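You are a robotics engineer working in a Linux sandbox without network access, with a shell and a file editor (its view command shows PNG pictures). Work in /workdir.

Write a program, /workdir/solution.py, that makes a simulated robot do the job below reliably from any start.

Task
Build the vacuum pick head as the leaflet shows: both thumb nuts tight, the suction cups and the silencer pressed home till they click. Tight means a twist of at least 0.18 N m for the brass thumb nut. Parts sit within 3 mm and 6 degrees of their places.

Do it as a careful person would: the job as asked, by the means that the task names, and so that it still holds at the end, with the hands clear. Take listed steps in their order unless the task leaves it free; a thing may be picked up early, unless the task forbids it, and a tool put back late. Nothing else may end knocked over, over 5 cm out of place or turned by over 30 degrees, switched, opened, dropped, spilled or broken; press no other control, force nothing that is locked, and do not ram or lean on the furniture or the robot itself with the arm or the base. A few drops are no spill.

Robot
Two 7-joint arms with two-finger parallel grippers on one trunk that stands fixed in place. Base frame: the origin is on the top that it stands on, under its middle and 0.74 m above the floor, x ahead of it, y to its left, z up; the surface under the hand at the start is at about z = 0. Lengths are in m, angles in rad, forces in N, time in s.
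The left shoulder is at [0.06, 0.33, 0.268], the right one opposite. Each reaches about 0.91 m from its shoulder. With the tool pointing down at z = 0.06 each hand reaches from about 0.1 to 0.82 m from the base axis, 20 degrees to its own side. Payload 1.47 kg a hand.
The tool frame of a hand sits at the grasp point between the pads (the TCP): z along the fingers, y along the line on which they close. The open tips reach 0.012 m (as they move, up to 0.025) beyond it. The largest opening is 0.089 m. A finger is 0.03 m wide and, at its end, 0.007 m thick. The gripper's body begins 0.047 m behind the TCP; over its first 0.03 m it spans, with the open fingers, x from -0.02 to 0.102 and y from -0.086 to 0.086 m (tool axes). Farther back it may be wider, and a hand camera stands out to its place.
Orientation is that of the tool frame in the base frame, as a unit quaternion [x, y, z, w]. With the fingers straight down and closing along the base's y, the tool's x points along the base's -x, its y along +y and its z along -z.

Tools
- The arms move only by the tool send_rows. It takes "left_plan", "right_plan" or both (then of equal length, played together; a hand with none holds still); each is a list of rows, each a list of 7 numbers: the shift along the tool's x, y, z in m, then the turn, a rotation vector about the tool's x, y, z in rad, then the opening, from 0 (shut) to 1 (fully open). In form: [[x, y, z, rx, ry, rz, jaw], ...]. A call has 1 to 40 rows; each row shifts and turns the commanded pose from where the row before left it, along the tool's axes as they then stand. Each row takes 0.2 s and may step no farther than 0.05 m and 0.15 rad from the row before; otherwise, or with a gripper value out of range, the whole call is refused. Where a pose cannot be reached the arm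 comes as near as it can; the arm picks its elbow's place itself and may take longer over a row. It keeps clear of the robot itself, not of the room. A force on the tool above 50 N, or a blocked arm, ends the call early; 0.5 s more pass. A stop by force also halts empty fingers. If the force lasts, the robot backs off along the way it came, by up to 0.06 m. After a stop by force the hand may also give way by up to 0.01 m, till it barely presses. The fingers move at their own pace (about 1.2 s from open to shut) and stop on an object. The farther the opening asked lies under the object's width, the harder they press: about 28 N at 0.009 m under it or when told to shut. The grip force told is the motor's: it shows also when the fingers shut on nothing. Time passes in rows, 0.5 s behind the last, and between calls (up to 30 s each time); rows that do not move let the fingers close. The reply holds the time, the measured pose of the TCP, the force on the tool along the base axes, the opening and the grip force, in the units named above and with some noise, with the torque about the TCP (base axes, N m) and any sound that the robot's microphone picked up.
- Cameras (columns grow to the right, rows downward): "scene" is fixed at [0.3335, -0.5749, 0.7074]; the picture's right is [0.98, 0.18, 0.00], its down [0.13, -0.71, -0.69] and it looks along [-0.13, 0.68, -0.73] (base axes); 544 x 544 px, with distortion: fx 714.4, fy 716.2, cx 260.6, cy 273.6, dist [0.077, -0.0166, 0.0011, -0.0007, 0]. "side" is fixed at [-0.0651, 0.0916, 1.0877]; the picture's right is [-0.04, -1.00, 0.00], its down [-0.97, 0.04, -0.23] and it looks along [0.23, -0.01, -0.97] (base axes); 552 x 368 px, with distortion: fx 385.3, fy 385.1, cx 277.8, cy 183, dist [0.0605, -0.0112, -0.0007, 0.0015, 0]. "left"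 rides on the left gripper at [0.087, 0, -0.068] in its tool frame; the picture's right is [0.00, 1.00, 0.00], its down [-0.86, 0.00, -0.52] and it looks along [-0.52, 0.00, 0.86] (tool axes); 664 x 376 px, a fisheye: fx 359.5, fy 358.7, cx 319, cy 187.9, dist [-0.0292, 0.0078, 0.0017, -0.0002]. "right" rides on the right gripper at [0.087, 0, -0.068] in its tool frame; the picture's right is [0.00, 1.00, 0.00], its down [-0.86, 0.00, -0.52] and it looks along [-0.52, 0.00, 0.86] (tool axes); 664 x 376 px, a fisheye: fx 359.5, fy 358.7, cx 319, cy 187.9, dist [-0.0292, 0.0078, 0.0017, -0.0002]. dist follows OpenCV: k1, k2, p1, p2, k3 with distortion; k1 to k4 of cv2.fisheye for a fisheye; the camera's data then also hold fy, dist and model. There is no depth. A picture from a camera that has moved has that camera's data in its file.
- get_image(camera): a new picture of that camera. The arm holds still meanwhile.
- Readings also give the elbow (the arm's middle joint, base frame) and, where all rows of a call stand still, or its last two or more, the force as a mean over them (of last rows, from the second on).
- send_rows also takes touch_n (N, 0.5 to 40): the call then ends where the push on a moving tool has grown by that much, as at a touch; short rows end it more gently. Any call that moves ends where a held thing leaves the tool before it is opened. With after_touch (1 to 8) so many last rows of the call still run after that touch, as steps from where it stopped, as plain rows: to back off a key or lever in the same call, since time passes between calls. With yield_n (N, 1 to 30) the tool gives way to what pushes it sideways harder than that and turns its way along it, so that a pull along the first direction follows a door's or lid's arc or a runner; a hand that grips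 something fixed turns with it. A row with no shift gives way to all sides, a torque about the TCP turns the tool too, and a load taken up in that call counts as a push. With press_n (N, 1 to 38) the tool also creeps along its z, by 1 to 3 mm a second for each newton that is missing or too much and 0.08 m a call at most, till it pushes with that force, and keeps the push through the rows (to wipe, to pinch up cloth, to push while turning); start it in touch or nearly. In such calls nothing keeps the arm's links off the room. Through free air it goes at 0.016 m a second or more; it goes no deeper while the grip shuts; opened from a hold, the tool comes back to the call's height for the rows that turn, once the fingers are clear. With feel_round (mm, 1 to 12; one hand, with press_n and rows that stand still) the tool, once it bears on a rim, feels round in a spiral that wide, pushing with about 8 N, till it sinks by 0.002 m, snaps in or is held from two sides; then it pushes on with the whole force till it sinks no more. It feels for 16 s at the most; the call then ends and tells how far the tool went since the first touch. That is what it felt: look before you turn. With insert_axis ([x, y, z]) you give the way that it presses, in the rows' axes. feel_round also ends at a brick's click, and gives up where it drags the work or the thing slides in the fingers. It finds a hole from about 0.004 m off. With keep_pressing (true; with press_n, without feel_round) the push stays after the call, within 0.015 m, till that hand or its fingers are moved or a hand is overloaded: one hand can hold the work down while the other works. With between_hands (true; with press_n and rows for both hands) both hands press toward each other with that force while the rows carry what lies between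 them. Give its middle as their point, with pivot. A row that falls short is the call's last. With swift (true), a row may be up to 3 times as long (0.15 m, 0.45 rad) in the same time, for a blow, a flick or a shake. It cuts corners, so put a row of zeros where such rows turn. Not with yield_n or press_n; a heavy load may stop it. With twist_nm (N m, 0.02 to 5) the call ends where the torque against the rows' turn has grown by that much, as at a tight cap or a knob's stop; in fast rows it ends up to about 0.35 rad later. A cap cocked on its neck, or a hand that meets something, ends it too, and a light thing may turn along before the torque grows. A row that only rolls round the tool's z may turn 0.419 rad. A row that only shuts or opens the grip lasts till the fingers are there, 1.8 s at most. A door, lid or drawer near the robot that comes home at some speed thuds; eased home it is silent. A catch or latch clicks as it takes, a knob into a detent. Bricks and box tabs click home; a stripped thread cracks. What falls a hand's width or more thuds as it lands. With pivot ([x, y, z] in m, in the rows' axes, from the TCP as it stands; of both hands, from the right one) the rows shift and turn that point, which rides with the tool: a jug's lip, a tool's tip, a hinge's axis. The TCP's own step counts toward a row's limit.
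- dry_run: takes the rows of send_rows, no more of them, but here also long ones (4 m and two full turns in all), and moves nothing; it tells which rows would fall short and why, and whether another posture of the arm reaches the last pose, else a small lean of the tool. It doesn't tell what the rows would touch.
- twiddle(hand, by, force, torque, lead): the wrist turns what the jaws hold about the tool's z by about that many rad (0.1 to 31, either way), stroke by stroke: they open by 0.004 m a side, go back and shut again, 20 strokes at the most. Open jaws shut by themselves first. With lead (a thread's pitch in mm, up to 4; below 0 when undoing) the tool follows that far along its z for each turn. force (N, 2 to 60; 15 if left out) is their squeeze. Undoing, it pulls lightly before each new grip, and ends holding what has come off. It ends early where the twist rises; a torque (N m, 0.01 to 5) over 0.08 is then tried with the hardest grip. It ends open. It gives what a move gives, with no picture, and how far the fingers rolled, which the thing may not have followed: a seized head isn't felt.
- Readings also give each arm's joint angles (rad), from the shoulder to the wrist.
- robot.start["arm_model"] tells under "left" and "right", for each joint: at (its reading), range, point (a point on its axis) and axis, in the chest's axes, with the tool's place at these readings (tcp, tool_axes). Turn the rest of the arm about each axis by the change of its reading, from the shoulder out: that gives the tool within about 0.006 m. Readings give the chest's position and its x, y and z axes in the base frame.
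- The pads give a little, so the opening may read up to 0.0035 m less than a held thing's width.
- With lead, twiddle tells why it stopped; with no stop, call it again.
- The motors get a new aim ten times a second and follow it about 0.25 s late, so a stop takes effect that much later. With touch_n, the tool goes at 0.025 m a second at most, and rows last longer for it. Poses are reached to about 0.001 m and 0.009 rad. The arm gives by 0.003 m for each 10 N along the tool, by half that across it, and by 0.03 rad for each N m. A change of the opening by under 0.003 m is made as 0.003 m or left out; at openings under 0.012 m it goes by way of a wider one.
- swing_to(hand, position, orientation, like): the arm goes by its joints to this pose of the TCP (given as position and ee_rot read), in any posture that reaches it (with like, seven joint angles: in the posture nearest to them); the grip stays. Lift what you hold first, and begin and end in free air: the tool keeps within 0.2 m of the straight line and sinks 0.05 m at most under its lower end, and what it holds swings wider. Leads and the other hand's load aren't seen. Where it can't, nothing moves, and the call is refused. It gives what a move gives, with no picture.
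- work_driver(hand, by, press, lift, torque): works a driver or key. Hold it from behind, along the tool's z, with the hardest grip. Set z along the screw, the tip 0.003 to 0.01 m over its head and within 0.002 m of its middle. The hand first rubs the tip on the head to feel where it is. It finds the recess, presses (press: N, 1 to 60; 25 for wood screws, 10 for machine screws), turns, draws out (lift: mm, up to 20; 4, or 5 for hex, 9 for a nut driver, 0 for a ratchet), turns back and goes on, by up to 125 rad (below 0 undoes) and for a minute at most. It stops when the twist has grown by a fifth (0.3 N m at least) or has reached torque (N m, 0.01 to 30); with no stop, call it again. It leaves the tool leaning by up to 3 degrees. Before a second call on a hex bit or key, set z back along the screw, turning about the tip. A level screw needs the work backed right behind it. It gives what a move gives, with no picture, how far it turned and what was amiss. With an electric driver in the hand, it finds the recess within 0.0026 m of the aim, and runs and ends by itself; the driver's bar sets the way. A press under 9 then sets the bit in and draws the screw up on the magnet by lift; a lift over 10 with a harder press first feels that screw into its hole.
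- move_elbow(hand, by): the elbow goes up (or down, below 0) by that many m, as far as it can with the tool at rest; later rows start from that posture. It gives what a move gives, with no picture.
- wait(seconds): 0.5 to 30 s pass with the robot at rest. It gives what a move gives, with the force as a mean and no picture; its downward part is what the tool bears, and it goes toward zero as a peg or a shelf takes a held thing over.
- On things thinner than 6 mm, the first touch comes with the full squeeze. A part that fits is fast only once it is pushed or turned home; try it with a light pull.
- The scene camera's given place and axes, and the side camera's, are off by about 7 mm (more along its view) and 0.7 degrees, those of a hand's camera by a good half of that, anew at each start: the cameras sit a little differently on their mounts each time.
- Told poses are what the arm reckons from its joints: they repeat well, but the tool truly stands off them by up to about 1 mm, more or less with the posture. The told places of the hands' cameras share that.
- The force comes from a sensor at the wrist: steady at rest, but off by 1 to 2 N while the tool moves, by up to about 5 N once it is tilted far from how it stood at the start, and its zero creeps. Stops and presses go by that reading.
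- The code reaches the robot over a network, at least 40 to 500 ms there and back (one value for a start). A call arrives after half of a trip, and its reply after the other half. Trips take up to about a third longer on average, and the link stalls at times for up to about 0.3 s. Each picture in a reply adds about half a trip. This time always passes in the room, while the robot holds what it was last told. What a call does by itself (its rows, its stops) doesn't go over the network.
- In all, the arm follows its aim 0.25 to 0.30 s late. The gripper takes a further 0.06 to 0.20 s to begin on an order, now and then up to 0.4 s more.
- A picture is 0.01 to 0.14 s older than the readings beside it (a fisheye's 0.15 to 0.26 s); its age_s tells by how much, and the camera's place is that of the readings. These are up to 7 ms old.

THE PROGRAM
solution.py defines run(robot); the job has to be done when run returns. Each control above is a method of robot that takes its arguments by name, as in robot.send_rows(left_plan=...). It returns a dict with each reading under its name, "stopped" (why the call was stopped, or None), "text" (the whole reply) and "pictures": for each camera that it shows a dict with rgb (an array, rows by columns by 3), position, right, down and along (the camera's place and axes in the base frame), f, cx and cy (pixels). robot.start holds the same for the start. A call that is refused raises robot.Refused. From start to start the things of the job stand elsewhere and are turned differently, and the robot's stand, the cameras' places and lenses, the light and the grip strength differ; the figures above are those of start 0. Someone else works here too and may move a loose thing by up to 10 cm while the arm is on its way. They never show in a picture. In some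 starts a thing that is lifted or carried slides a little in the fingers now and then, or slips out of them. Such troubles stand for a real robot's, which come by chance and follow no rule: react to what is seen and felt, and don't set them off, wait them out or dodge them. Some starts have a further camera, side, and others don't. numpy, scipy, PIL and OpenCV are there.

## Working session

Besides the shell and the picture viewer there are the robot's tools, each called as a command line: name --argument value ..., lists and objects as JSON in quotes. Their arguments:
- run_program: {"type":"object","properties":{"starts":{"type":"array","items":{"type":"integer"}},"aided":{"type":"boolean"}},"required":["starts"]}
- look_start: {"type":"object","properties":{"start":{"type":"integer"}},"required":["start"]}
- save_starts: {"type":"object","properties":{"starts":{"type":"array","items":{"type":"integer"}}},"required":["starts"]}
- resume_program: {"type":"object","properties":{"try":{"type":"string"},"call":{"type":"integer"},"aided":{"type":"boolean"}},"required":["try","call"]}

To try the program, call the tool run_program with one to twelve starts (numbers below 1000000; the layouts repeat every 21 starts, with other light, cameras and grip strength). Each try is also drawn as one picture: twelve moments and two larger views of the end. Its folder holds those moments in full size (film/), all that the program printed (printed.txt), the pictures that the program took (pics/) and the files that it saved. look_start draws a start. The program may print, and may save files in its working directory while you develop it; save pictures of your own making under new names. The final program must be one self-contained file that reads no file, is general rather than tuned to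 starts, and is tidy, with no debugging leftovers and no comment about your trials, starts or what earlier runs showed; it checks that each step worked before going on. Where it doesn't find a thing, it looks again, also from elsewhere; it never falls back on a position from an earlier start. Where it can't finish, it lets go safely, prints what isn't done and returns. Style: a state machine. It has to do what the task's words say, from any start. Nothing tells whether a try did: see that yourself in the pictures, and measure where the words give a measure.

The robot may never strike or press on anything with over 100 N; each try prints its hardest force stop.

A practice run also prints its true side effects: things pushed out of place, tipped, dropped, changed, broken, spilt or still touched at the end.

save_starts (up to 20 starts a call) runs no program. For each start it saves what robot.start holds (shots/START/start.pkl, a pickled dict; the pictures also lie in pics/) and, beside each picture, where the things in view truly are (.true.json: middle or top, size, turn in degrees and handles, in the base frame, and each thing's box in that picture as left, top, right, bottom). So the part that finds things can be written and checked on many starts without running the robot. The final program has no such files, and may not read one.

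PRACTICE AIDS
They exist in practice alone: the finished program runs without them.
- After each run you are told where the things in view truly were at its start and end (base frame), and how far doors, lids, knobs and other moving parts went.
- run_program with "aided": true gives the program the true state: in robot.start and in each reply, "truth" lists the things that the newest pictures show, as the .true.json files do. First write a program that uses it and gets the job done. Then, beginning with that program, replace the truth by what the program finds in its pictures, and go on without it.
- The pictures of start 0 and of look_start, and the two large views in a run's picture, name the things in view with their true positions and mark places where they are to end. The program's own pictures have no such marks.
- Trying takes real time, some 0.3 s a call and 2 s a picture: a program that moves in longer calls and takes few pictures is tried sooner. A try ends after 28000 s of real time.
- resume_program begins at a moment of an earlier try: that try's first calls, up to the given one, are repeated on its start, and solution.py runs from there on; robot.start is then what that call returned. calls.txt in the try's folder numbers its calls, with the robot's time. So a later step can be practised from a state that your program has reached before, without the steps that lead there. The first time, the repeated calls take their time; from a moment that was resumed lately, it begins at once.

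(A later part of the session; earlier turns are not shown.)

```bash
cd /workdir && sed -n 780,1185p solution.py
```

```text
# ------------------------------------------------------- finding flat things

CELL = 0.004
ROLLS = {FILTER: [90], GASKET: [25, -25, 45, -45, 65, -65],  # degrees at which a dropped part may come to rest
         PLATE: [25, -25, 45, -45, 65, -65, 152, -152, 180]}
GRID = np.stack(np.meshgrid(np.arange(-0.36, 0.68, CELL), np.arange(-1.0, 1.0, CELL), indexing="ij"), -1)


def from_above(views, z, solids, colours):
    """For each cell of the grid at a height: the share of the views in which it has each colour."""
    shares, total = np.zeros((len(colours),) + GRID.shape[:2], np.float32), np.zeros(GRID.shape[:2])
    for view in views:
        span = 1.5 * view.eye[2]
        window = tuple(slice(*np.clip((np.array([-span, span]) + at - first) / CELL, 0, 999).astype(int))
                       for at, first in zip(view.eye, GRID[0, 0]))
        points = np.dstack([GRID[window], np.full(total[window].shape, z)])
        spots, far = view.project(points), np.linalg.norm(points - view.eye, axis=-1)
        free = np.isinf(solids.depth(view.eye, view.coarse_rays)).astype(np.uint8)
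        weight = view.sample(free, spots / COARSE - 0.4) * (view.sample(view.cover, spots) > far) / far ** 4
        total[window] += weight
        for share, colour in zip(shares, colours):
            share[window] += weight * view.sample(view.masks[colour], spots)
    return dict(zip(colours, shares / np.float32(total + 1e-9))), total > 0


def likely_places(thing, views, solids, allowed):
    """The frames, in allowed cells of the grid, at which a thing's coloured rectangles agree best with the views."""
    members = [(kind, place) for kind, place in thing.members() if kind.face]
    face = [(colour, x + place[0, 3], y, half_x, half_y) for kind, place in members
            for colour, x, y, half_x, half_y in kind.face if kind is thing.kind or colour not in (None, "table")]
    colours = sorted({colour for colour, *_ in face if colour})
    level = 0.007 if thing.kind in (GASKET, PLATE) else 0.0
    shares, seen = from_above(views, level + max(kind.top + place[2, 3] for kind, place in members), solids, colours)
    if not seen.any():
        return []
    window = ndimage.find_objects(seen.astype(int))[0]
    layers = {colour: (share - shares[thing.kind.colour if colour == "table" else "table"])[window]
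              for colour, share in shares.items()}
    for colour in {"blue", "gold"} & set(colours):
        layers[colour] = np.minimum(2 * cv2.dilate(shares[colour][window], np.ones((3, 3))), 1)
    span = int(max(np.hypot(abs(x) + half_x, abs(y) + half_y) for _, x, y, half_x, half_y in face) / CELL) + 1
    cells = np.dstack(np.mgrid[-span:span + 1, -span:span + 1]) * CELL
    yaws = rad(np.arange(0, 360 if thing.kind in (MANIFOLD, EASEL) else 180, 5))
    scores = []
    for yaw in yaws:
        local, paint = cells @ about(2, yaw)[:2, :2], np.full(cells.shape[:2], -1)
        for colour, x, y, half_x, half_y in face:
            inside = np.all(np.abs(local - [x, y]) <= [half_x, half_y], axis=-1)
            paint[inside] = colours.index(colour) if colour else -1
        kernels = [(colour, np.float32(paint == n)) for n, colour in enumerate(colours) if n in paint]
        scores.append(sum(cv2.filter2D(layers[colour], -1, kernel / kernel.sum(), borderType=cv2.BORDER_CONSTANT)
                          for colour, kernel in kernels) / len(kernels))
    best, turn = np.max(scores, axis=0) * allowed[window], np.argmax(scores, axis=0)
    out = []
    while len(out) < 4 and best.max() > 0.25:
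        cell = np.unravel_index(np.argmax(best), best.shape)
        out.append(flat(*GRID[window][cell], yaws[turn[cell]], level))
        best[np.linalg.norm(GRID[window] - GRID[window][cell], axis=-1) < 0.03] = -1
    return out


def leaning(kind, frame, roll, view):
    """The frame of a flat thing that stands on one long edge, where a view shows it as if it had this frame."""
    tipped = Thing(kind, about(2, yaw_of(frame)) @ rolled(kind, roll))
    ray = unit(carry(frame, (0, 0, kind.top)) - view.eye)
    return shifted(tipped.frame, view.on_level(ray, tipped.middle[2]) - tipped.middle)


def fit_flat(thing, frame, views, others, reaches):
    """Fit a flat thing; one that may lie aslant is laid level if it nearly is."""
    thing, riders = replace(thing, frame=frame), ("blue", "gold") if thing.kind is FILTER else ()
    sights, close = [(view.behind(*riders), thing.features()) for view in views], 1.7 if len(views) == 1 else 2.2
    if thing.kind is EASEL:
        reaches, close = [max(reach, 6) for reach in reaches], 4.0
    if fallen(thing):
        found = fit(sights, frame, (.01, .01, .01, .25 * (thing.kind is PLATE), .06, .06), reaches, others, close=close)
        barbs = views[0].project(carry(found.frame, np.outer(BARBS, (1, 0, 0))))
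        return replace(found, quality=0.0) if View.sample(views[0].masks["gold"], barbs[None]).mean() > 0.5 else found
    if thing.kind in (GASKET, PLATE) or (thing.kind is FILTER and frame[2, 3] > 0.004):
        found = fit(sights, frame, (.01, .01, .008, .25, .06, .06), reaches, others, close=close)
        level = min((0.0, REST.top), key=lambda z: abs(z - found.frame[2, 3]))
        if abs(found.frame[2, 3] - level) > 0.003 or found.frame[2, 2] < np.cos(0.05):
            return found
        frame, reaches = flat(*found.frame[:2, 3], yaw_of(found.frame), level), reaches[-2:]
    elif frame[2, 2] > np.cos(0.05):
        frame = flat(*frame[:2, 3], yaw_of(frame), frame[2, 3] * (frame[2, 3] > 0.004))
    return fit(sights, frame, (.01, .01, .0005, .002, .002, .06), reaches, others, close=close)


# ------------------------------------------------------- finding round parts

ROUND_KINDS = {"gold": (NUT, SILENCER), "blue": (CUP,)}
ATTITUDES = [(0, 0.0)] + [(1, yaw) for yaw in rad(np.arange(0, 180, 20))]


def knob_stencil(view, members, colour):
    out = np.zeros(view.size[::-1], np.uint8)
    for kind, frame in members:
        for cloud in (cloud for knob_colour, cloud in kind.knobs if knob_colour == colour):
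            out |= view.stencil(carry(frame, cloud))
    return out


def disc(radius):
    return cv2.getStructuringElement(cv2.MORPH_ELLIPSE, (2 * radius + 1,) * 2)


def filled(mask, ties, filling):
    """A mask with the bays and holes of its blobs closed, as far as they are of a filling; ties make blobs one."""
    hulls = np.zeros_like(mask)
    for outline in cv2.findContours(mask | ties, cv2.RETR_EXTERNAL, cv2.CHAIN_APPROX_SIMPLE)[0]:
        pixels = cv2.findNonZero(mask & cv2.fillPoly(np.zeros_like(mask), [outline], 1))
        if pixels is not None and cv2.contourArea(outline) > 0.4 * cv2.contourArea(cv2.convexHull(pixels)):
            cv2.fillConvexPoly(hulls, cv2.convexHull(pixels), 1)
    return mask | (hulls & filling)


def round_guesses(view, kind, spot, coloured, plain, members):
    """The standing and the lying part of a kind that best cover the coloured pixels at a spot and spare the plain ones.

    They are on the table or on a member. Each comes as its score, itself and the shares of both that it covers.
    """
    ray, solids = view.rays(spot), Solids(members)
    reach = int(0.026 * view.focal[0] / np.linalg.norm(view.on_level(ray, 0.02) - view.eye)) + 3
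    window = spot + np.dstack(np.meshgrid(*[np.arange(-2 * reach, 2 * reach + 1)] * 2))
    depth = np.minimum(solids.depth(view.eye, view.rays(window)), view.sample(view.cover, window))
    signs = view.sample(coloured, window) - np.float32(view.sample(plain, window))
    yellow = view.sample(view.masks["yellow"], spot + reach * np.linspace(0, 0.2, 5)[:, None, None] * COMPASS).mean()
    supports = [(0.0, None)] + [(frame[2, 3] + kind.top, Solids([(kind, frame)])) for kind, frame in members]
    best = [(0.0, None, 0.0, 1.0)] * 2
    for level, support in supports:
        if support and (level > 0.045 or support.distance(view.on_level(ray, level + 0.01)) > 0.025):
            continue
        shown = signs * (depth > np.linalg.norm(view.on_level(ray, level + 0.012) - view.eye) - 0.004)
        for quarters, yaw in ATTITUDES:
            place = about(2, yaw) @ resting(kind, quarters)
            cloud = carry(place, kind.knobs[0][1])
            centre = cloud.mean(axis=0)
            inner = view.stencil(cloud - centre + view.on_level(ray, level + centre[2]),
                                 spot - reach, (2 * reach + 1,) * 2)
            near, wide = cv2.dilate(inner, disc(1)), cv2.dilate(inner, disc(3))
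            scores = (cv2.matchTemplate(np.maximum(shown, 0), np.float32(0.5 * inner + near - 0.5 * wide), cv2.TM_CCORR)
                      + cv2.matchTemplate(np.minimum(shown, 0), np.float32(inner), cv2.TM_CCORR))
            _, score, _, (column, row) = cv2.minMaxLoc(scores)
            score *= (1 - quarters * (0.2 if kind is NUT else 0.07)) * (0.96 if support else 1.0)
            score *= 1 - 0.6 * abs(yellow - (kind is SILENCER))
            foot = view.on_level(view.rays(spot + [column - reach, row - reach]), level + centre[2]) - centre
            thing = Thing(kind, shifted(place, foot))
            if (score > best[quarters][0] and solids.distance(thing.middle) > 0.003
                    and (not support or support.distance(foot) < 0.002)):
                covered = shown[row:row + 2 * reach + 1, column:column + 2 * reach + 1][inner > 0]
                best[quarters] = (score, thing, np.mean(covered > 0), np.mean(covered < 0))
    return best


def round_parts(view, colour, mask, members):
    """The loose round parts that show in a colour's mask, besides the known members."""
    known = cv2.dilate(knob_stencil(view, members, colour), disc(2))
    plain = 1 - cv2.dilate(view.masks["gold"] | view.masks["blue"] | mask, disc(1))
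    coloured, found = mask * (1 - known), []
    untried = cv2.morphologyEx(coloured, cv2.MORPH_CLOSE, disc(1))
    for _ in range(14):
        _, thickness, _, spot = cv2.minMaxLoc(cv2.distanceTransform(untried, cv2.DIST_L2, 3))
        if thickness < 2.5:
            break
        guesses = [guess for kind in ROUND_KINDS[colour]
                   for guess in round_guesses(view, kind, np.array(spot, float), coloured, plain, members)]
        best, worth = None, 0.55 * max(guess[0] for guess in guesses)
        for score, thing, covered, bare in guesses:
            if covered < 0.35 or bare > 0.25 * covered or score < worth:
                continue
            thing.frame = turned_over(view, thing) if looks_reversed(view, thing) else thing.frame
            edges = fit([(view, thing.members())], thing.frame, (.003, .003, 0, 0, 0, .3 * attitude(thing)), (4, 2),
                        Solids(members), stance(thing), close=1.5)
            thing.frame, thing.fresh = edges.frame, True
            thing.seen_from = np.linalg.norm(thing.middle - view.eye) / min(covered + bare + 0.15, 1.0) ** 2
            if edges.quality > 0.3 and score * (1 + edges.quality) / 2 > worth:
                best, worth = thing, score * (1 + edges.quality) / 2
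        if best:
            found.append(best)
            members = members + best.placed()
            used = cv2.dilate(knob_stencil(view, best.placed(), colour), disc(2)) > 0
            coloured[used] = untried[used] = 0
        else:
            cv2.circle(untried, spot, int(2 * thickness), 0, -1)
    return found


def turned_over(view, thing):
    """A round part's frame if its ends are the other way about, with the same outline in a view."""
    middle = thing.kind.knobs[0][1][:, 2]
    middle = (middle.min() + middle.max()) / 2
    turned = Thing(thing.kind, thing.frame @ lifted(middle) @ about(0, np.pi) @ lifted(-middle))
    ray = thing.middle - view.eye
    return shifted(turned.frame, ray * (thing.middle[2] - turned.middle[2]) / min(ray[2], -0.02))


def looks_reversed(view, thing):
    """Whether a near view shows a cup's socket, a nut's washer or a silencer's stem at the other end."""
    def mean(image, frame, radius, z):
        spots = view.project(carry(frame, circle(0, radius, z)))
        return view.sample(image, spots[None], cv2.INTER_LINEAR)[0].astype(float).mean(axis=0)

    kind, frames = thing.kind, (thing.frame, turned_over(view, thing))
    facing = unit(view.eye - thing.middle) @ thing.frame[:3, 2]
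    if np.linalg.norm(thing.middle - view.eye) > (0.4 if kind is NUT else 0.3):
        return False
    if kind is NUT and attitude(thing) == 1:
        here, there = (mean(view.masks["grey"], frame, .007, .002) for frame in frames)
        return there > here + 0.1
    if kind is SILENCER or abs(facing) < 0.4:
        here, there = (mean(view.masks["table"], frame, .002, .005) for frame in frames)
        return kind is SILENCER and attitude(thing) == 1 and here > there + 0.3
    foot_first = frames[int(facing > 0)]
    if not view.shows(carry(foot_first, circle(0, .005, 0)), Solids([])).all():
        return False
    if kind is CUP:
        shade = mean(view.rgb, foot_first, .001, 0)[2] / mean(view.rgb, foot_first, .005, 0)[2]
        return shade < 0.7 if facing > 0 else shade > 0.9
    washer, wheel = (np.log(mean(view.rgb, foot_first, radius, z) + 0.05) @ (1, 0, -1)
                     for radius, z in ((.006, 0), (.011, .005)))
    return washer < 0.4 * wheel if facing > 0 else washer > 0.7 * wheel


# ------------------------------------------------------------ what is known

FEET = Solids([(FOOT, flat(*base_of(hand))) for hand in HANDS])


class World:
    """Where the table and the things on it were last seen."""

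    def __init__(self, views):
        self.things, self.lost_at = [], {}
        shares, _ = from_above(views, 0.0, Solids([]), ["table"])
        green = ndimage.binary_opening(shares["table"] > 0.6, iterations=3)
        labels, _ = ndimage.label(green)
        sizes = np.bincount(labels[green])
        self.edges = ConvexHull(GRID[green & (sizes[labels] > 0.15 * sizes.max())]).equations
        self.missing = [Thing(kind, np.eye(4)) for kind in FLAT_KINDS]
        for thing in list(self.missing):
            self.search(thing, views, Solids.of(self.things))
        for view in views:
            self.note_round_parts(view, [])

    def of_kind(self, *kinds):
        return [thing for thing in self.things if thing.kind in kinds]

    def without(self, *things):
        return [thing for thing in self.things if thing not in things]

    def loose(self, *besides):
        """The parts other than the manifold."""
        return [thing for thing in self.without(*besides) if thing.kind in PARTS[1:]]

    def inland(self, points):
        """How far points lie inside the table's edges."""
        return -np.max(points[..., :2] @ self.edges[:, :2].T + self.edges[:, 2], axis=-1)

    def lose(self, thing):
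        """Note that a thing is not where its frame says."""
        self.things, self.lost_at[thing.kind] = self.without(thing), thing.middle * [1, 1, 0]
        if not thing.kind.round:
            self.missing.append(thing)

    def note(self, thing, frame, distance):
        thing.frame, thing.seen_from, thing.fresh = frame, distance, True
        self.things = self.without(thing) + [thing]
        self.missing = [other for other in self.missing if other is not thing]

    def look(self, view, held, seat=None):
        """Bring all this up to date with a view; held is a list of what the hand carries.

        The part on the seat that is being worked on is measured too: a flat one by itself,
        before it can mislead the manifold's fit, and a round one by that fit.
        """
        for thing in self.things:
            thing.fresh = False
        if seat and not seat.kind.round:
            self.check_seat(view, seat)
        for thing in self.of_kind(*FLAT_KINDS):
            self.track(thing, view, Solids.of(self.without(thing) + held))
        for thing in list(self.missing):
            self.search(thing, [view], Solids.of(self.things + held))
        if seat and seat.kind.round:
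            self.check_seat(view, seat)
        self.note_round_parts(view, held)

    def track(self, thing, view, others):
        """Fit a flat thing where it was; if it has been moved, look for it all over the view."""
        spheres = place_beads(thing.frame, thing.beads())
        skin = spheres[:, :3] + spheres[:, 3:] * UP
        skin, far = skin[view.shows(skin, others)], np.linalg.norm(thing.middle - view.eye)
        if len(skin) < 0.08 * len(spheres) or far > 0.5:
            return
        found = fit_flat(thing, thing.frame, [view], others, (10, 6, 3, 2))
        if found.quality < 0.7 and far < 0.3:
            found = max([found] + [fit_flat(thing, thing.frame @ flat(*step), [view], others, (7, 3, 2))
                                   for step in 0.006 * COMPASS[::3]], key=lambda found: found.quality)
        if found.quality > 0.6 and found.count > 4:
            if far < max(0.3, thing.seen_from) or distance(found.frame, thing.frame) > 0.012 * far:
                self.note(thing, found.frame, far)
            return
        if len(skin) >= 0.25 * len(spheres):
            if view.sample(view.masks["table"], view.project(skin)[None]).mean() > 0.6:
                self.lose(thing)
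                return
            if far < 0.3:
                self.search(thing, [view], others)
        unmoved = distance(found.frame, thing.frame) < 0.003 and found.quality > 0.35 and found.count > 8
        if thing.kind is MANIFOLD and unmoved and far < 0.3 and not thing.fresh:
            self.note(thing, found.frame, far)

    def search(self, thing, views, others):
        """Look for a flat thing all over some views, lying or else leaning, and note it if it is there."""
        def possible(found):
            spheres = place_beads(found.frame, thing.beads())
            buried = (others + FEET).distance(spheres[:, :3], 0.06) < spheres[:, 3] - 0.003
            return found.shown > 0.2 and buried.mean() < 0.3

        def best_from(frames, groups):
            fits = (fit_flat(thing, frame, group, others, (12, 8, 4, 3)) for frame in frames for group in groups)
            return max(filter(possible, fits), key=lambda found: found.quality, default=Fit(thing.frame, 0.0, 0.0, 0.0))

        places = likely_places(thing, views, others, self.inland(GRID) > (-0.04 if thing.kind is EASEL else -0.2))
        best = best_from(places, [views])
        if best.quality <= 0.55 and thing.kind is not EASEL and len(views) > 1:  # far views may disagree a little
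            best = best_from(places[:1], [[view] for view in views])
        if best.quality < 0.7 and thing.kind in ROLLS and len(views) == 1:
            leans = [leaning(thing.kind, frame, rad(roll), views[0])
                     for frame in places[:2] for roll in ROLLS[thing.kind]]
            other = best_from(leans, [views])
            best = other if other.quality > best.quality + 0.05 else best
        if best.quality > 0.55:
            self.note(thing, best.frame, 2 * min(np.linalg.norm(best.frame[:3, 3] - view.eye) for view in views))

    def note_round_parts(self, view, held):
        """Keep the round parts that are hidden here or known better, and find all others anew."""
        solids = Solids.of([thing for thing in self.things if not thing.kind.round] + held)
        ground, depth = view.on_level(view.coarse_rays, 0.012), solids.depth(view.eye, view.coarse_rays)
        far = np.linalg.norm(ground - view.eye, axis=-1)
        area, open_table = (cv2.resize(np.uint8(cells), view.size, interpolation=cv2.INTER_NEAREST) for cells in (
            (self.inland(ground) > -0.015) & (far < 0.7) & (depth > 0.7 * far),
            ndimage.binary_erosion(np.isinf(depth), iterations=2, border_value=1)))
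        glare, grey = (view.masks[colour] * open_table * np.isinf(view.cover) for colour in ("glare", "grey"))
        gold = view.masks["gold"] | glare
        washers = cv2.dilate(cv2.morphologyEx(grey, cv2.MORPH_OPEN, disc(2)) & cv2.dilate(gold, disc(8)), disc(1))
        masks = {"gold": filled(gold, washers, 1 - view.masks["table"]), "blue": view.masks["blue"]}
        doubtful = []
        for thing in self.of_kind(NUT, SILENCER, CUP):
            far = np.linalg.norm(thing.middle - view.eye)
            skin = carry(thing.frame, thing.kind.knobs[0][1])
            if far < 0.65 and view.shows(skin + 0.012 * unit(view.eye - skin), solids).mean() > 0.8:
                inside = knob_stencil(view, thing.placed(), thing.kind.colour) > 0
                if masks[thing.kind.colour][inside].mean() < 0.3 or view.masks["table"][inside].mean() > 0.3:
                    self.lose(thing)
                elif far < max(1.2 * thing.seen_from, 0.3):
                    self.things.remove(thing)
                    doubtful.append(thing)
        for colour, mask in masks.items():
            members = [member for thing in self.things + held for member in thing.placed()]
            sight = view.behind("blue") if colour == "gold" else view
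            found = round_parts(sight, colour, mask * area, members)
            for old in (thing for thing in doubtful if thing.kind.colour == colour):
                rivals = [new for new in found if new.fresh and np.linalg.norm(old.middle - new.middle) < 0.025]
                if all(new.seen_from > max(1.2 * old.seen_from, 0.3) for new in rivals):
                    found = [new for new in found if new not in rivals] + [old]
                for new in rivals:
                    if new.kind is old.kind and np.linalg.norm(old.middle - new.middle) < 0.009 \
                            and new.frame[:3, 2] @ old.frame[:3, 2] < -0.7:
                        new.frame = turned_over(view, new)
            for thing in found:
                if thing.fresh and looks_reversed(sight, thing):
                    thing.frame = turned_over(view, thing)
            self.things += found

    def check_seat(self, view, seat):
        """Measure how the part on a seat stands, or strike it off if it is not there."""
        manifold = next((thing for thing in self.things if seat in thing.fitted), None)
        if not manifold or np.linalg.norm(carry(manifold.frame, seat.place[:3, 3]) - view.eye) > 0.25:
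            return
        kind, before = seat.kind, manifold.fitted.pop(seat)
        places, slack = [before, seat.place], (.001, .001, .005, 0, 0, 0)
        if not kind.round:
            places += [lifted(rise, -side * shift) @ seat.place @ about(1, side * rise / seat.span)
                       for rise, shift in ((0.005, 0), (0.005, 0.005), (0.011, 0)) for side in (1, -1)]
            slack = (.004, .004, .005, 0, .03, .02)
        found = max((fit([(view, [(kind, np.eye(4))])], manifold.frame @ place, slack, (10, 5, 3, 2),
                         Solids.of(self.things)) for place in places),
                    key=lambda found: found.quality - 0.5 * abs(found.frame[2, 0]))
        place = inverse(manifold.frame) @ found.frame
        if found.shown < 0.2 or (kind.round and not manifold.fresh):
            manifold.fitted[seat] = before
        elif found.quality > 0.4 and np.hypot(place[0, 3] - seat.x, place[1, 3]) < (0.003 if kind.round else 0.008):
            measured = lifted(place[2, 3], seat.x) @ about(1, -np.arcsin(place[2, 0]))
            half_matched = kind in (FILTER, GASKET) and found.quality < 0.7
            manifold.fitted[seat] = lifted(seat.sunk, seat.x) if half_matched else measured
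        elif not kind.round:
            self.things.append(Thing(kind, found.frame))


# ------------------------------------------------------------ planning ways

FIXED_BEADS = np.vstack([POST_BEADS, base_beads("left"), base_beads("right")])
```

```bash
cd /workdir && sed -n 1283,1790p solution.py
```

```text
# --------------------------------------------------------- planning errands

YAWS = rad(np.arange(0, 360, 15))
HALF_TURNS = about(2, [0, np.pi])
LEANS = rad([0, 15, -15, 30, -30, 45, 60])
RISE, BACK = 0.045, 0.04  # the hand hovers so far above its work, and so far back along the fingers
APART = 0.1               # a hand draws so far back from the other one before it swings
LIFT = 0.02               # a part leaves and meets the table straight up and down over this height
SKIM = 0.004              # and is drawn out from under something at this one
NEAR = 0.03               # parts nearer to each other than this may hinder the fingers
PLAY = 0.016              # the open fingers stand so much wider than a part
PLAYS = ((0, PLAY), (0.6, 0.007))  # or less, at a cost
SHIFTS = {FILTER: [0.028, 0.052], GASKET: [0.028, 0.055, 0.095], PLATE: [0.012]}  # of grasps from the middle
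STEEP = rad(24)           # a flat part that leans more would roll up between the fingers
SKEW = rad(20)            # by so much the pads can square up a lying part as they shut
NUT_TIP = 7 / 6           # quarter turns from upright at which an overturned nut drops onto its rim
SPOTS = np.dstack(np.mgrid[-0.1:0.62:0.02, -0.84:0.85:0.02, 0:1][:, :, :, 0]).reshape(-1, 3)


def withdrawn(tool, rise=RISE, back=BACK):
    return shifted(tool @ lifted(-back), rise * UP)


def alike(one, other):
    """Whether two tool poses are so near that what was seen from one holds for the other."""
    change = inverse(one) @ other
    return np.linalg.norm(change[:3, 3]) < 0.03 and np.linalg.norm(turn_of(change)) < 0.4


def lowest_corner(tool, width):
    """Height of the lowest corner of fingers that are shut on a width."""
    x, y, z, height = np.moveaxis(tool[..., 2, :], -1, 0)
    return height + tip(width) * z - HALF_FINGER * abs(x) - (width / 2 + 0.007) * abs(y)


def above(tool, width, level):
    """A tool pose, raised if need be till fingers that are shut on a width are above a level."""
    return shifted(tool, np.maximum(level - lowest_corner(tool, width), 0)[..., None] * UP)


def grasp(kind, lean, x, level):
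    """The tool's pose over a stance, with the fingers' lowest corner at x and at a level."""
    return tool_at((x, 0, level), 0, lean) @ pose((np.copysign(HALF_FINGER, lean), 0, -tip(kind.width)))


def tipping_grasp(kind):
    """The grasp on a lying part with which its far end can be stood on the table."""
    return grasp(kind, rad(60), kind.top / 2 - 0.0165, 0.001)


def centred_grasp(kind, lean, shift, level, waist):
    rise, slope = max(waist - level, 0.002), np.tan(abs(lean)) + 1e-9
    ahead = min(rise / slope, 2 * HALF_FINGER / np.cos(lean) - rise * slope)
    return grasp(kind, lean, shift - np.copysign(1, lean) * (ahead - rise * slope) / 2, level)


def upright_grasp(kind):
    return centred_grasp(kind, 0.0, 0.0, max(kind.levels[0], 0.0), kind.waist)


def shared_grasp(kind, lean=0.0):
    """A grasp on a flat part that leaves room for the other hand beside it."""
    return centred_grasp(kind, lean, -0.026 if lean > 0 else 0.026, kind.levels[0] - 0.003, kind.waist)


def grasps(thing):
    """The ways to take a thing, the best first: a cost, an opening and the tool's pose over its stance."""
    if fallen(thing) and (thing.kind is FILTER or not aslant(thing, STEEP + rad(10))):
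        width = thing.kind.top if thing.kind is FILTER else thing.kind.width
        return [(toll + 2 * abs(lean), width + play, shared_grasp(thing.kind, lean))
                for lean in LEANS[:5] for toll, play in PLAYS]
    if aslant(thing, STEEP):
        return []
    kind, quarters = thing.kind, attitude(thing) * thing.kind.round
    levels = [kind.levels, [0.001, 0.0055], kind.levels[:1]][quarters]
    waist = kind.width / 2 if quarters == 1 else kind.waist
    shifts = [0] + [side * shift for shift in SHIFTS.get(kind, []) for side in (1, -1)]
    ways = [(15 * abs(shift), 0.0, shift, kind.width) for shift in shifts]
    if quarters == 1:  # a part that has rolled to an awkward place is taken off centre, askew or by its ends
        turns = {0.0: kind.width, SKEW: kind.width + 0.005, -SKEW: kind.width + 0.005, np.pi / 2: kind.top}
        ways += [(1 + 3 * abs(turn) + 100 * abs(shift), turn, shift, width)
                 for turn, width in turns.items() for shift in (0, 0.009, -0.009) if turn or shift]
    out = [(cost + 2 * abs(lean) + 0.4 * n, width, about(2, turn) @ centred_grasp(kind, lean, shift, level, waist))
           for cost, turn, shift, width in ways for lean in LEANS for n, level in enumerate(levels)]
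    if kind.round and quarters != 1:  # or short of its middle, if it stands close to something
        out += [(1.5 + 2 * abs(lean), kind.width, centred_grasp(kind, lean, -0.005 * np.sign(lean), levels[0], waist))
                for lean in LEANS[1:]]
    if quarters == 1 or (quarters and kind is not NUT):
        out.append((0.0, kind.width, resting(kind, quarters) @ inverse(resting(kind, 1)) @ tipping_grasp(kind)))
    return sorted(((cost + toll, width + play, tool) for cost, width, tool in out
                   for toll, play in PLAYS), key=lambda way: way[0])


def spins_of(kind):
    return about(2, YAWS) if kind.round else HALF_TURNS


def frames_at(points, yaws):
    return shifted(np.tile(about(2, yaws), (len(points), 1, 1)), np.repeat(points, len(yaws), axis=0))


def apart(thing, other):
    spheres = place_beads(other.frame, other.beads())
    return np.min(Solids.of([thing]).distance(spheres[:, :3]) - spheres[:, 3])


def escape(thing):
    """The shift that brings a thing out from under the bulge of an arm's base."""
    spheres = place_beads(thing.frame, thing.beads())
    away = spheres[:, :2] - base_of("left" if thing.middle[1] > 0 else "right")
    lacking = COLUMN.width / 2 + 0.012 + spheres[:, 3] - np.linalg.norm(away, axis=1)
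    return np.r_[unit(away[np.argmax(lacking)]) * max(lacking.max(), 0), 0]


def spread(frames, costs, count, step):
    """The indices of the cheapest frames that differ from each other."""
    costs, out = np.array(costs, float), []
    while len(out) < count and np.isfinite(costs).any():
        out.append(np.argmin(costs))
        unlike = (frames - frames[out[-1]])[:, :2] * [0.1, 0, 0, 1]
        costs[np.linalg.norm(unlike, axis=(1, 2)) < step] = np.inf
    return out


@dataclass
class Errand:
    """One part to be taken by one hand to its seat or, with no seat, to a free spot."""
    hand: str
    thing: Thing
    opening: float
    pick: np.ndarray            # the tool's pose as it grips
    hold: np.ndarray            # the part's frame in the tool's; None if it is dragged under the shut fingers
    target: np.ndarray = None   # the part's frame where it is left
    seat: Seat = None
    cost: float = 0.0

    @property
    def place(self):
        return self.target @ inverse(self.hold)

    @property
    def width(self):
        """The part's size between the pads."""
        return self.thing.kind.top if abs(self.hold[1, 2]) > 0.9 else self.thing.kind.width


class Planner:
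    """Chooses errands and places to look from, by what is known of the table."""

    def __init__(self, world, arm):
        self.world, self.arm = world, arm
        self.failures = []  # hands and tool poses that have let it down
        self.tried = []     # spots on which parts have been left on the way to the present seat
        self.daring = 0.0   # by how much the safety margins may be cut where nothing else will do
        self.bed = None     # the manifold's frame, once that has been found fit for the work

    def space(self, hand, things, other_tool=None):
        """The room for a hand while the other one is parked, or at a tool pose."""
        walls = [Thing(WALL, flat(easel.middle[0] + np.copysign(0.135, easel.middle[0]), 0))
                 for easel in self.world.of_kind(EASEL)]
        other_tool = parked(OTHER[hand]) if other_tool is None else other_tool
        return Space(hand, things + walls, posture(OTHER[hand], other_tool)[0])

    def toll(self, space, way, opening, load=NO_LOAD):
        """What it costs to bring the hand to each of some poses, the first stack of a way; inf if it can't."""
        tools = way[0]
        costs, snug = np.zeros(len(tools)), np.zeros(len(tools))
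        for stage in way:
            live = np.flatnonzero(np.isfinite(costs))
            joints, room = posture(space.hand, stage[live])
            costs[live[room <= 0]] = np.inf
            live, joints, room = live[room > 0], joints[room > 0], room[room > 0]
            if not len(live):
                return costs
            gap = space.gap(joints, opening, load, low=True)
            snug[live] = np.max([snug[live], 1.5 - 375 * gap, 0.3 - 20 * gap, 1 - 8 * room], axis=0)
            costs[live[gap < -self.daring]] = np.inf
        if space.hand == self.arm.hand:
            costs[live] += 0.2 * np.minimum(np.abs(joints - self.arm.joints).max(axis=1) ** 0.5 * 2, 4)
        else:
            costs += 1.5
        unlike = np.array([(tools - failed)[:, :3] for hand, failed in self.failures if hand == space.hand])
        if len(unlike):
            grudge = np.maximum(1 - np.linalg.norm(unlike * [.07, 0, .07, 1], axis=(2, 3)) / 0.06, 0).sum(axis=0)
            nearby = np.sum(np.linalg.norm(unlike[..., 3], axis=2) < 0.04, axis=0)
            costs += np.where(grudge < 1.7, 3.0 * grudge + 0.5 * nearby, np.inf)
        overhang = -self.world.inland(place_beads(tools, BODY_BEADS)).min(axis=1)
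        return costs + snug + 20 * np.maximum(overhang, 0)

    def work_toll(self, space, tools, kind, opening, seat=None, slide=0.0):
        """The same for poses in which the fingers take or leave a part, on a seat or elsewhere."""
        costs, live = np.full(len(tools), np.inf), lowest_corner(tools, kind.width) > -0.002
        if seat:
            tools = above(tools, kind.width, MANIFOLD.top + 0.002)
            live &= lean_of(tools) < (0.06 if kind is NUT else 0.6)
        if live.any():
            tools, rise = tools[live], RISE if seat else LIFT
            way = [withdrawn(tools, 0, back) for back in (0, BACK / 2, BACK)]
            way += [tools @ about(2, turn) for turn in (0.7, -0.7) if seat and kind is NUT]
            way += [shifted(tools, slide + rise * UP), withdrawn(tools)]
            costs[live] = self.toll(space, way, opening, finger_beads(kind.width))
        return costs

    def picks(self, thing, hand, opening, over):
        """Errands that take a thing in one grasp: the best, or one for each hold that comes of it."""
        lying, spins = attitude(thing) == 1, spins_of(thing.kind)
        turns, skew = spins if thing.kind.round else np.eye(4), np.arctan2(-over[0, 1], over[1, 1])
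        if lying:
            spins, turns = HALF_TURNS, about(2, skew * (abs(skew) < 2 * SKEW))
        floor = 0.0003 if thing in self.world.things else MANIFOLD.top + 0.002
        tools = above(stance(thing) @ spins @ over, thing.kind.width, floor)
        holds = inverse(tools) @ stance(thing) @ turns @ inverse(stance(thing)) @ thing.frame
        if (Solids([(thing.kind, holds[0])]).distance(BODY_BEADS[:, :3]) - BODY_BEADS[:, 3]).min() < 0.004:
            return []
        space, slide = self.space(hand, self.world.without(thing)), escape(thing)
        costs = self.work_toll(space, tools, thing.kind, opening, slide=slide)
        live = np.isfinite(costs)
        if live.any() and min(apart(column, thing) for column in COLUMNS) < 0.05:
            laden = self.toll(space, [withdrawn(shifted(tools[live], slide))], thing.kind.width,
                              place_beads(holds[0], thing.beads()))
            costs[live] = np.maximum(costs[live], laden)
        return [Errand(hand, thing, opening, tools[n], holds[n], cost=costs[n])
                for n in np.argsort(costs)[:2 if spins is HALF_TURNS else 1] if np.isfinite(costs[n])]

    def deliver(self, errand, targets, costs, seat=None):
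        """An errand completed by the cheapest of some targets; its cost is inf if its hold allows none."""
        if not len(targets):
            return replace(errand, cost=np.inf)
        space, kind = self.space(errand.hand, self.world.without(errand.thing)), errand.thing.kind
        if not (seat or kind.round):  # fingers that reach below a flat part let it go a little above the table
            drops = np.clip(-lowest_corner(targets @ inverse(errand.hold), kind.width) - 0.001, 0, 0.007)
            targets, costs = shifted(targets, drops[:, None] * UP), costs + 200 * drops
        costs = costs + self.work_toll(space, targets @ inverse(errand.hold), kind, errand.opening, seat)
        return replace(errand, target=targets[np.argmin(costs)], seat=seat, cost=errand.cost + costs.min())

    def errand(self, thing, offer, seat=None):
        """The cheapest errand that brings a thing to a target that is on offer for its hand, or None."""
        best, limit, offer = None, np.inf, functools.cache(offer)
        for cost, opening, over in grasps(thing):
            if seat and abs(over[0, 3]) > 0.045:
                continue
            for hand in sorted(HANDS, key=lambda hand: hand != self.arm.hand):
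                least = cost + (0.5 if hand == self.arm.hand else 3.0)
                for pick in self.picks(thing, hand, opening, over) if least < limit else []:
                    if cost + pick.cost + np.min(offer(hand)[1], initial=np.inf) < limit:
                        errand = self.deliver(replace(pick, cost=cost + pick.cost), *offer(hand), seat)
                        if errand.cost < limit:
                            best, limit = errand, errand.cost
        return best

    def ease(self, hand, points):
        """How freely an upright hand works at some points of the table, from 0 (not at all) to 1."""
        space = self.space(hand, self.world.of_kind(EASEL))
        radius = np.linalg.norm(points[..., :2] - base_of(hand), axis=-1)
        room = np.minimum(*(space.room(points * [1, 1, 0] + z * UP, 0.13) for z in (0.12, 0.22)))
        return np.clip(np.min([(radius - .21) / .06, (.71 - radius) / .1, (room - .05) / .08], axis=0), 0, 1)

    def clearance(self, kind, frames, things):
        """The free room round a kind in each of some frames on the table."""
        half = kind.half_length - kind.width / 2
        points = carry(frames, np.vstack([beads((-half, 0, z), (half, 0, z), 0, 0.035)[:, :3] for z in (0.008, 0.04)]))
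        room = np.minimum(self.space(HANDS[0], things).room(points, 0.08), self.world.inland(points) - 0.02)
        return room.min(axis=-1) - kind.width / 2

    def free_targets(self, thing, hand, bed, shunned=None):
        """Frames with costs where a hand may leave a part, handy for its seat on a manifold in the frame bed."""
        kind, others, spins = thing.kind, self.world.without(thing), spins_of(thing.kind)
        place = carry(bed, (next((seat.x for seat in SEATS if seat.kind is kind), 0), 0, 0))
        wanted = {taker: self.ease(taker, place) + 0.001 for taker in HANDS}
< truncated lines 270-272 >
...), np.repeat(worth[worth > 0], len(yaws))
        room = self.clearance(kind, frames, others + [Thing(MANIFOLD, bed)] * (kind is not MANIFOLD))
        if shunned:
            room *= self.clearance(kind, frames, [shunned]) > NEAR + 0.005
        costs = (np.where(room > 0.006, 40 * np.maximum(0.04 - room, 0), np.inf) - np.log(worth)
                 + 2 * np.linalg.norm(frames[:, :3, 3] - thing.middle, axis=1))
        costs += sum(2 * (np.linalg.norm(frames[:, :2, 3] - spot[:2], axis=1) < 0.04) for spot in self.tried)
        chosen = spread(frames, costs, 7, 0.07)
        frames, costs = (frames[chosen, None] @ spins).reshape(-1, 4, 4), np.repeat(costs[chosen], len(spins))

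        def onward(over):
            return np.array([self.work_toll(self.space(taker, others), frames @ over, kind, kind.width + PLAY)
                             for taker in HANDS])

        taking = onward(upright_grasp(kind)) - np.log([[wanted[taker]] for taker in HANDS])
        upright = costs + np.repeat(taking.reshape(2, -1, len(spins)).min(axis=(0, 2)), len(spins))
        if aslant(thing) or fallen(thing):
            return frames @ inverse(stance(thing)) @ thing.frame, upright
        if not attitude(thing):
            return frames, upright
        lying = upright + 4 + onward(HALF_TURNS[1] @ tipping_grasp(kind)).min(axis=0)
        tips = (0, NUT_TIP if kind is NUT and attitude(thing) == 2 else 1, 2)
        return (np.vstack([frames @ resting(kind, quarters) for quarters in tips[:attitude(thing) + 1]]),
                np.concatenate([upright, lying, upright + 14][:attitude(thing) + 1]))

    def put_aside(self, thing, bed, shunned=None):
        """An errand that takes a part to a free spot, or else makes room round it; None if there is none."""
        for part in self.riders(thing) or [thing] + self.neighbours(thing):
            shun = shunned if part is thing else thing
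            errand = not self.riders(part) and self.errand(part, lambda hand: self.free_targets(part, hand, bed, shun))
            if errand:
                return errand
        return None

    def shift_any(self, things, bed, shunned=None):
        """An errand that puts one of some things aside or, as a last resort, drags it; None if there is none."""
        lifts = (self.put_aside(thing, bed, shunned) for thing in things)
        drags = (self.dragging(part) for thing in things for part in self.riders(thing) + [thing])
        return next(filter(None, itertools.chain(lifts, drags)), None)

    def dragging(self, thing):
        """An errand that drags a part toward free room under the shut fingers, or None."""
        others, ways = self.world.without(thing), circle(0, 0.05, 0, 16)
        level = np.tile(flat(*thing.middle[:2], yaw_of(thing.frame)), (len(ways), 1, 1))
        rooms = sum(self.clearance(thing.kind, shifted(level, share * ways), others) for share in (0.2, 0.5, 1))
        spheres = place_beads(thing.frame, thing.beads())
        tools, errands = [], []
        for share in [0] if thing.kind.round else [0, 0.8, -0.8]:
            point = thing.middle + share * thing.kind.half_length * thing.frame[:3, 0]
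            near = spheres[np.linalg.norm(spheres[:, :2] - point[:2], axis=1) < 0.03]
            point[2] = np.max(near[:, 2] + near[:, 3])
            tools += [above(tool_at(point, YAWS + yaw_of(thing.frame), lean) @ lifted(-tip(0)), 0.0, point[2])
                      for lean in LEANS]
        tools = np.vstack(tools)
        for n, hand in itertools.product(np.argsort(-rooms)[:3], HANDS):
            stages = [tools, shifted(tools, ways[n]), withdrawn(tools, RISE, 0), withdrawn(tools)]
            costs = self.toll(self.space(hand, others), stages, 0.0) + 2 * lean_of(tools) - 40 * rooms[n]
            costs += 20 * np.linalg.norm(tools[:, :3, 3] - thing.middle, axis=1)
            costs += 4 * np.abs(tools[:, :3, 1] @ stance(thing)[:3, 0])
            errands.append(Errand(hand, thing, 0.03, tools[np.argmin(costs)], None, shifted(thing.frame, ways[n]),
                                  cost=costs.min()))
        return min((errand for errand in errands if errand.cost < np.inf), key=lambda errand: errand.cost, default=None)

    def neighbours(self, thing):
        """The parts so near to a thing that they may be in the way of the fingers, the nearest first."""
        near = [other for other in self.world.loose(thing) if apart(thing, other) < NEAR]
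        return sorted(near, key=lambda other: apart(thing, other))

    def riders(self, thing):
        """The parts that lie on a thing, or in its way out."""
        drawn = replace(thing, frame=shifted(thing.frame, escape(thing)))
        return [other for other in self.world.loose(thing)
                if (other.middle[2] > thing.middle[2] + 0.004 and apart(thing, other) < 0.002)
                or apart(drawn, other) < min(apart(thing, other), 0) - 0.002]

    def beds(self, manifold, seats):
        """Frames in which the manifold could be worked on, the best first; its present one may be among them."""
        loose = self.world.loose(manifold)
        fixed = self.world.without(manifold, *loose)
        frames = frames_at(SPOTS[np.max([self.ease(hand, SPOTS) for hand in HANDS], axis=0) > 0], YAWS)
        room = self.clearance(MANIFOLD, frames, fixed)
        frames, room = np.vstack([manifold.frame[None], frames[room > 0.008]]), np.r_[1, room[room > 0.008]]
        eases = {x: np.array([self.ease(hand, carry(frames, (x, 0, 0))) for hand in HANDS])
                 for x in {0.0} | {seat.x for seat in seats}}

        def handling(thing, x):
            radii = np.linalg.norm(thing.middle[:2] - [base_of(hand) for hand in HANDS], axis=1)
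            handed_over = 4.0 * (abs(radii - 0.46) > 0.28)[:, None]
            return np.min(np.where(eases[x] > 0, 1.5 * (1 - eases[x]), np.inf) + handed_over, axis=0)

        costs = 4 + handling(manifold, 0.0) + 2 * np.linalg.norm(frames[:, :3, 3] - manifold.middle, axis=1)
        costs += 60 * np.maximum(0.035 - room, 0)
        for thing in loose:
            spheres = place_beads(thing.frame, thing.beads())[::3 if thing.kind is GASKET else 1]
            local = np.abs((spheres[:, :3] - frames[:, None, :3, 3]) @ frames[:, :3, :2]) - [.137, .024]
            room = np.min(np.linalg.norm(np.maximum(local, 0), axis=-1) - spheres[:, 3], axis=1)
            costs += np.where(room < 0.012, 4.5, 50 * np.maximum(0.035 - room, 0))
        costs[0] = 0
        for seat in seats:
            parts = self.world.of_kind(seat.kind) or [manifold]
            costs += handling(parts[SEATS.index(seat) % len(parts)], seat.x)
        return (frames[n] for n in spread(frames, costs, 16, 0.05) if self.workable(frames[n], seats, fixed))

    def workable(self, frame, seats, things):
        """Whether some hand can put a part on each of these seats of a manifold in this frame."""
        for seat in seats:
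            built = Thing(MANIFOLD, frame, fitted={done: done.place for done in SEATS[:SEATS.index(seat)]})
            tools, opening = frame @ seat.place @ spins_of(seat.kind) @ upright_grasp(seat.kind), seat.kind.width + PLAY
            if all(np.isinf(self.work_toll(self.space(hand, things + [built]), tools, seat.kind, opening, seat).min())
                   for hand in HANDS):
                return False
        return True

    def next_errand(self, manifold, seats):
        """What to do next toward filling some seats; None if nothing can be done."""
        if self.bed is None or np.abs(self.bed - manifold.frame).max() > 0.03:
            return self.bedding(manifold, seats)
        errand = self.toward(seats[0], manifold)
        self.bed = self.bed if errand else None
        return errand

    def bedding(self, manifold, seats):
        """The next errand toward a good place for the manifold or, if it lies in one, toward the first seat."""
        beds = []
        for frame in self.beds(manifold, seats):
            if np.array_equal(frame, manifold.frame):
                self.bed = frame
                return self.toward(seats[0], manifold)
            beds.append(frame)
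            in_way = [thing for thing in self.world.loose(manifold) if apart(Thing(MANIFOLD, frame), thing) < 0.012]
            in_way += self.riders(manifold)
            errand = (self.put_aside(in_way[0], frame) if in_way
                      else self.errand(manifold, lambda hand: (frame[None], 0.0)))
            if errand:
                return errand
        return self.shift_any([manifold], beds[0]) if beds else None

    def toward(self, seat, manifold):
        """The next errand toward filling a seat, or toward finishing the part that is on it."""
        def to_seat(part):
            return self.errand(part, lambda hand: (manifold.frame @ seat.place @ spins_of(seat.kind), 0.0), seat)

        parts = sorted(self.world.of_kind(seat.kind), key=lambda part: distance(part.frame, self.arm.tool))
        errands = []
        if seat in manifold.fitted:
            place, parts = manifold.fitted.pop(seat), []
            errands = [to_seat(Thing(seat.kind, manifold.frame @ place, fresh=manifold.fresh))]
            manifold.fitted[seat] = place
        in_way = self.riders(manifold)
        for part in [] if in_way else parts:
            if not (attitude(part) or aslant(part) or self.riders(part)):
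                errands.append(to_seat(part))
                if errands[-1] and errands[-1].hand == self.arm.hand and errands[-1].cost < 4:
                    break
        if any(errands):
            return min(filter(None, errands), key=lambda errand: errand.cost)
        if not in_way and not self.workable(manifold.frame, [seat], self.world.without(manifold)):
            in_way, parts = self.neighbours(manifold), []
        return self.shift_any(in_way or parts, manifold.frame, manifold)

    def renewed(self, errand, manifold):
        """An errand whose part is in the hand, with its target checked or chosen anew."""
        errand, seat, options = replace(errand, cost=0.0), errand.seat, []
        if seat and manifold and not self.riders(manifold):
            options = [self.deliver(errand, manifold.frame @ seat.place @ spins_of(seat.kind), 0.0, seat)]
        elif not seat and errand.target is not None:
            spot = stance(Thing(errand.thing.kind, errand.target))
            if self.clearance(errand.thing.kind, spot, self.world.things) > 0.003:
                options = [self.deliver(errand, errand.target[None], 0.0)]
        if not options or np.isinf(options[0].cost):
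            bed = manifold.frame if manifold else errand.thing.frame
            options = [self.deliver(errand, *self.free_targets(errand.thing, errand.hand, bed))]
        if np.isinf(options[0].cost):
            raise Trouble(f"there is no place to leave the {errand.thing.kind.name}")
        return options[0]

    def meeting(self, errand):
        """The poses of the hand that holds a fallen part and of the other one, which takes it the right way up."""
        kind, giver, taker = errand.thing.kind, errand.hand, OTHER[errand.hand]
        points = np.mgrid[0.1:0.5:0.07, -0.1:0.11:0.1, 0.16:0.3:0.06].reshape(3, -1).T
        frames = (frames_at(points, YAWS[::3])[:, None] @ about(0, YAWS[::3])).reshape(-1, 4, 4)
        gives = frames @ inverse(errand.hold)
        takes = frames @ HALF_TURNS[int(inverse(errand.hold)[0, 3] > 0)] @ shared_grasp(kind)
        load = place_beads(errand.hold, errand.thing.beads())
        costs = 10 * frames[:, 2, 3] + sum(
            self.toll(self.space(hand, self.world.things), [tools, withdrawn(tools, 0, APART)], WIDEST, beads)
            for hand, tools, beads in ((giver, gives, load), (taker, takes, NO_LOAD)))
        for n in np.argsort(costs)[:min(np.isfinite(costs).sum(), 40)]:
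            if all(np.isfinite(self.toll(self.space(hand, [], other), [withdrawn(tool, 0, APART)[None]], WIDEST))
                   for hand, tool, other in ((giver, gives[n], takes[n]), (taker, takes[n], gives[n]))):
                return gives[n], takes[n]
        raise Trouble(f"there is no room to hand the {kind.name} over")

    def lookout(self, errand):
        """The pose from which to look at a target: to one side of it if the part would hide it."""
        hover = withdrawn(errand.place)
        if errand.thing.kind.round:
            return hover
        tools = hover @ pose([(0, 0.076, 0), (0, -0.076, 0), (0, 0, 0)])
        load = place_beads(errand.hold, errand.thing.beads())
        space = self.space(errand.hand, self.world.things)
        bare, padded = (self.toll(space, [tools], errand.width, load + [0, 0, 0, pad]) for pad in (0, 0.012))
        return tools[np.argmin(np.minimum(bare + 6, padded) + [0, 0, 5 + 5 * bool(errand.seat)])]

    def vantage(self, point, distance):
        """A hand and a tool pose from which its camera has a clear view of a point; None if there is none."""
        tools = np.vstack([tool_at(point, YAWS, lean) @ lifted(-distance) for lean in rad([0, 20, -20, 40])])
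        eyes, costs = carry(tools, MOUNT[:3, 3]), []
        for hand in HANDS:
            space = self.space(hand, self.world.things)
            hidden = space.room(np.linspace(eyes, 0.8 * point + 0.2 * eyes, 8), 0.02).min(axis=0) < 0.005
            costs.append(self.toll(space, [tools], WIDEST) + np.where(hidden, np.inf, 2 * lean_of(tools)))
        hand, best = np.unravel_index(np.argmin(costs), np.shape(costs))
        return (HANDS[hand], tools[best]) if np.isfinite(costs[hand][best]) else None

    def leads(self, kind):
        """Points at which a missing kind may be found, each with the distance to look from."""
        world = self.world
        centre = world.lost_at.get(kind, self.arm.tool[:3, 3])
        room = self.space(self.arm.hand, world.of_kind(EASEL)).room(SPOTS, 0.02)
        points = SPOTS[np.minimum(world.inland(SPOTS), room) > 0.01]
        points = points[np.argsort(np.linalg.norm(points - centre, axis=1))][::3] + 0.01 * UP
        suspects = [thing for thing in world.loose() if kind.round and thing.kind.round and thing.seen_from > 0.3]
        suspects.sort(key=lambda thing: (thing.kind.colour != kind.colour, -thing.seen_from))
        return ([(centre, 0.2)] * (kind in world.lost_at) + [(thing.middle, 0.11) for thing in suspects]
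                + [(point, far) for far in (0.26, 0.15) for point in points])

    def stroke(self, arm, opening):
        """The wrist's angles between which the hand can roll where it stands."""
        angles = np.arange(-2.8, 2.81, 0.1)
        joints = np.c_[np.tile(arm.joints[:6], (len(angles), 1)), SIDE[arm.hand] * angles]
        blocked = angles[self.space(arm.hand, self.world.things).gap(joints, opening) < 0.001]
        return (min(arm.wrist, max(blocked[blocked < arm.wrist], default=-2.9) + 0.1),
                max(arm.wrist, min(blocked[blocked > arm.wrist], default=2.9) - 0.1))


# ------------------------------------------------------------ driving an arm
```

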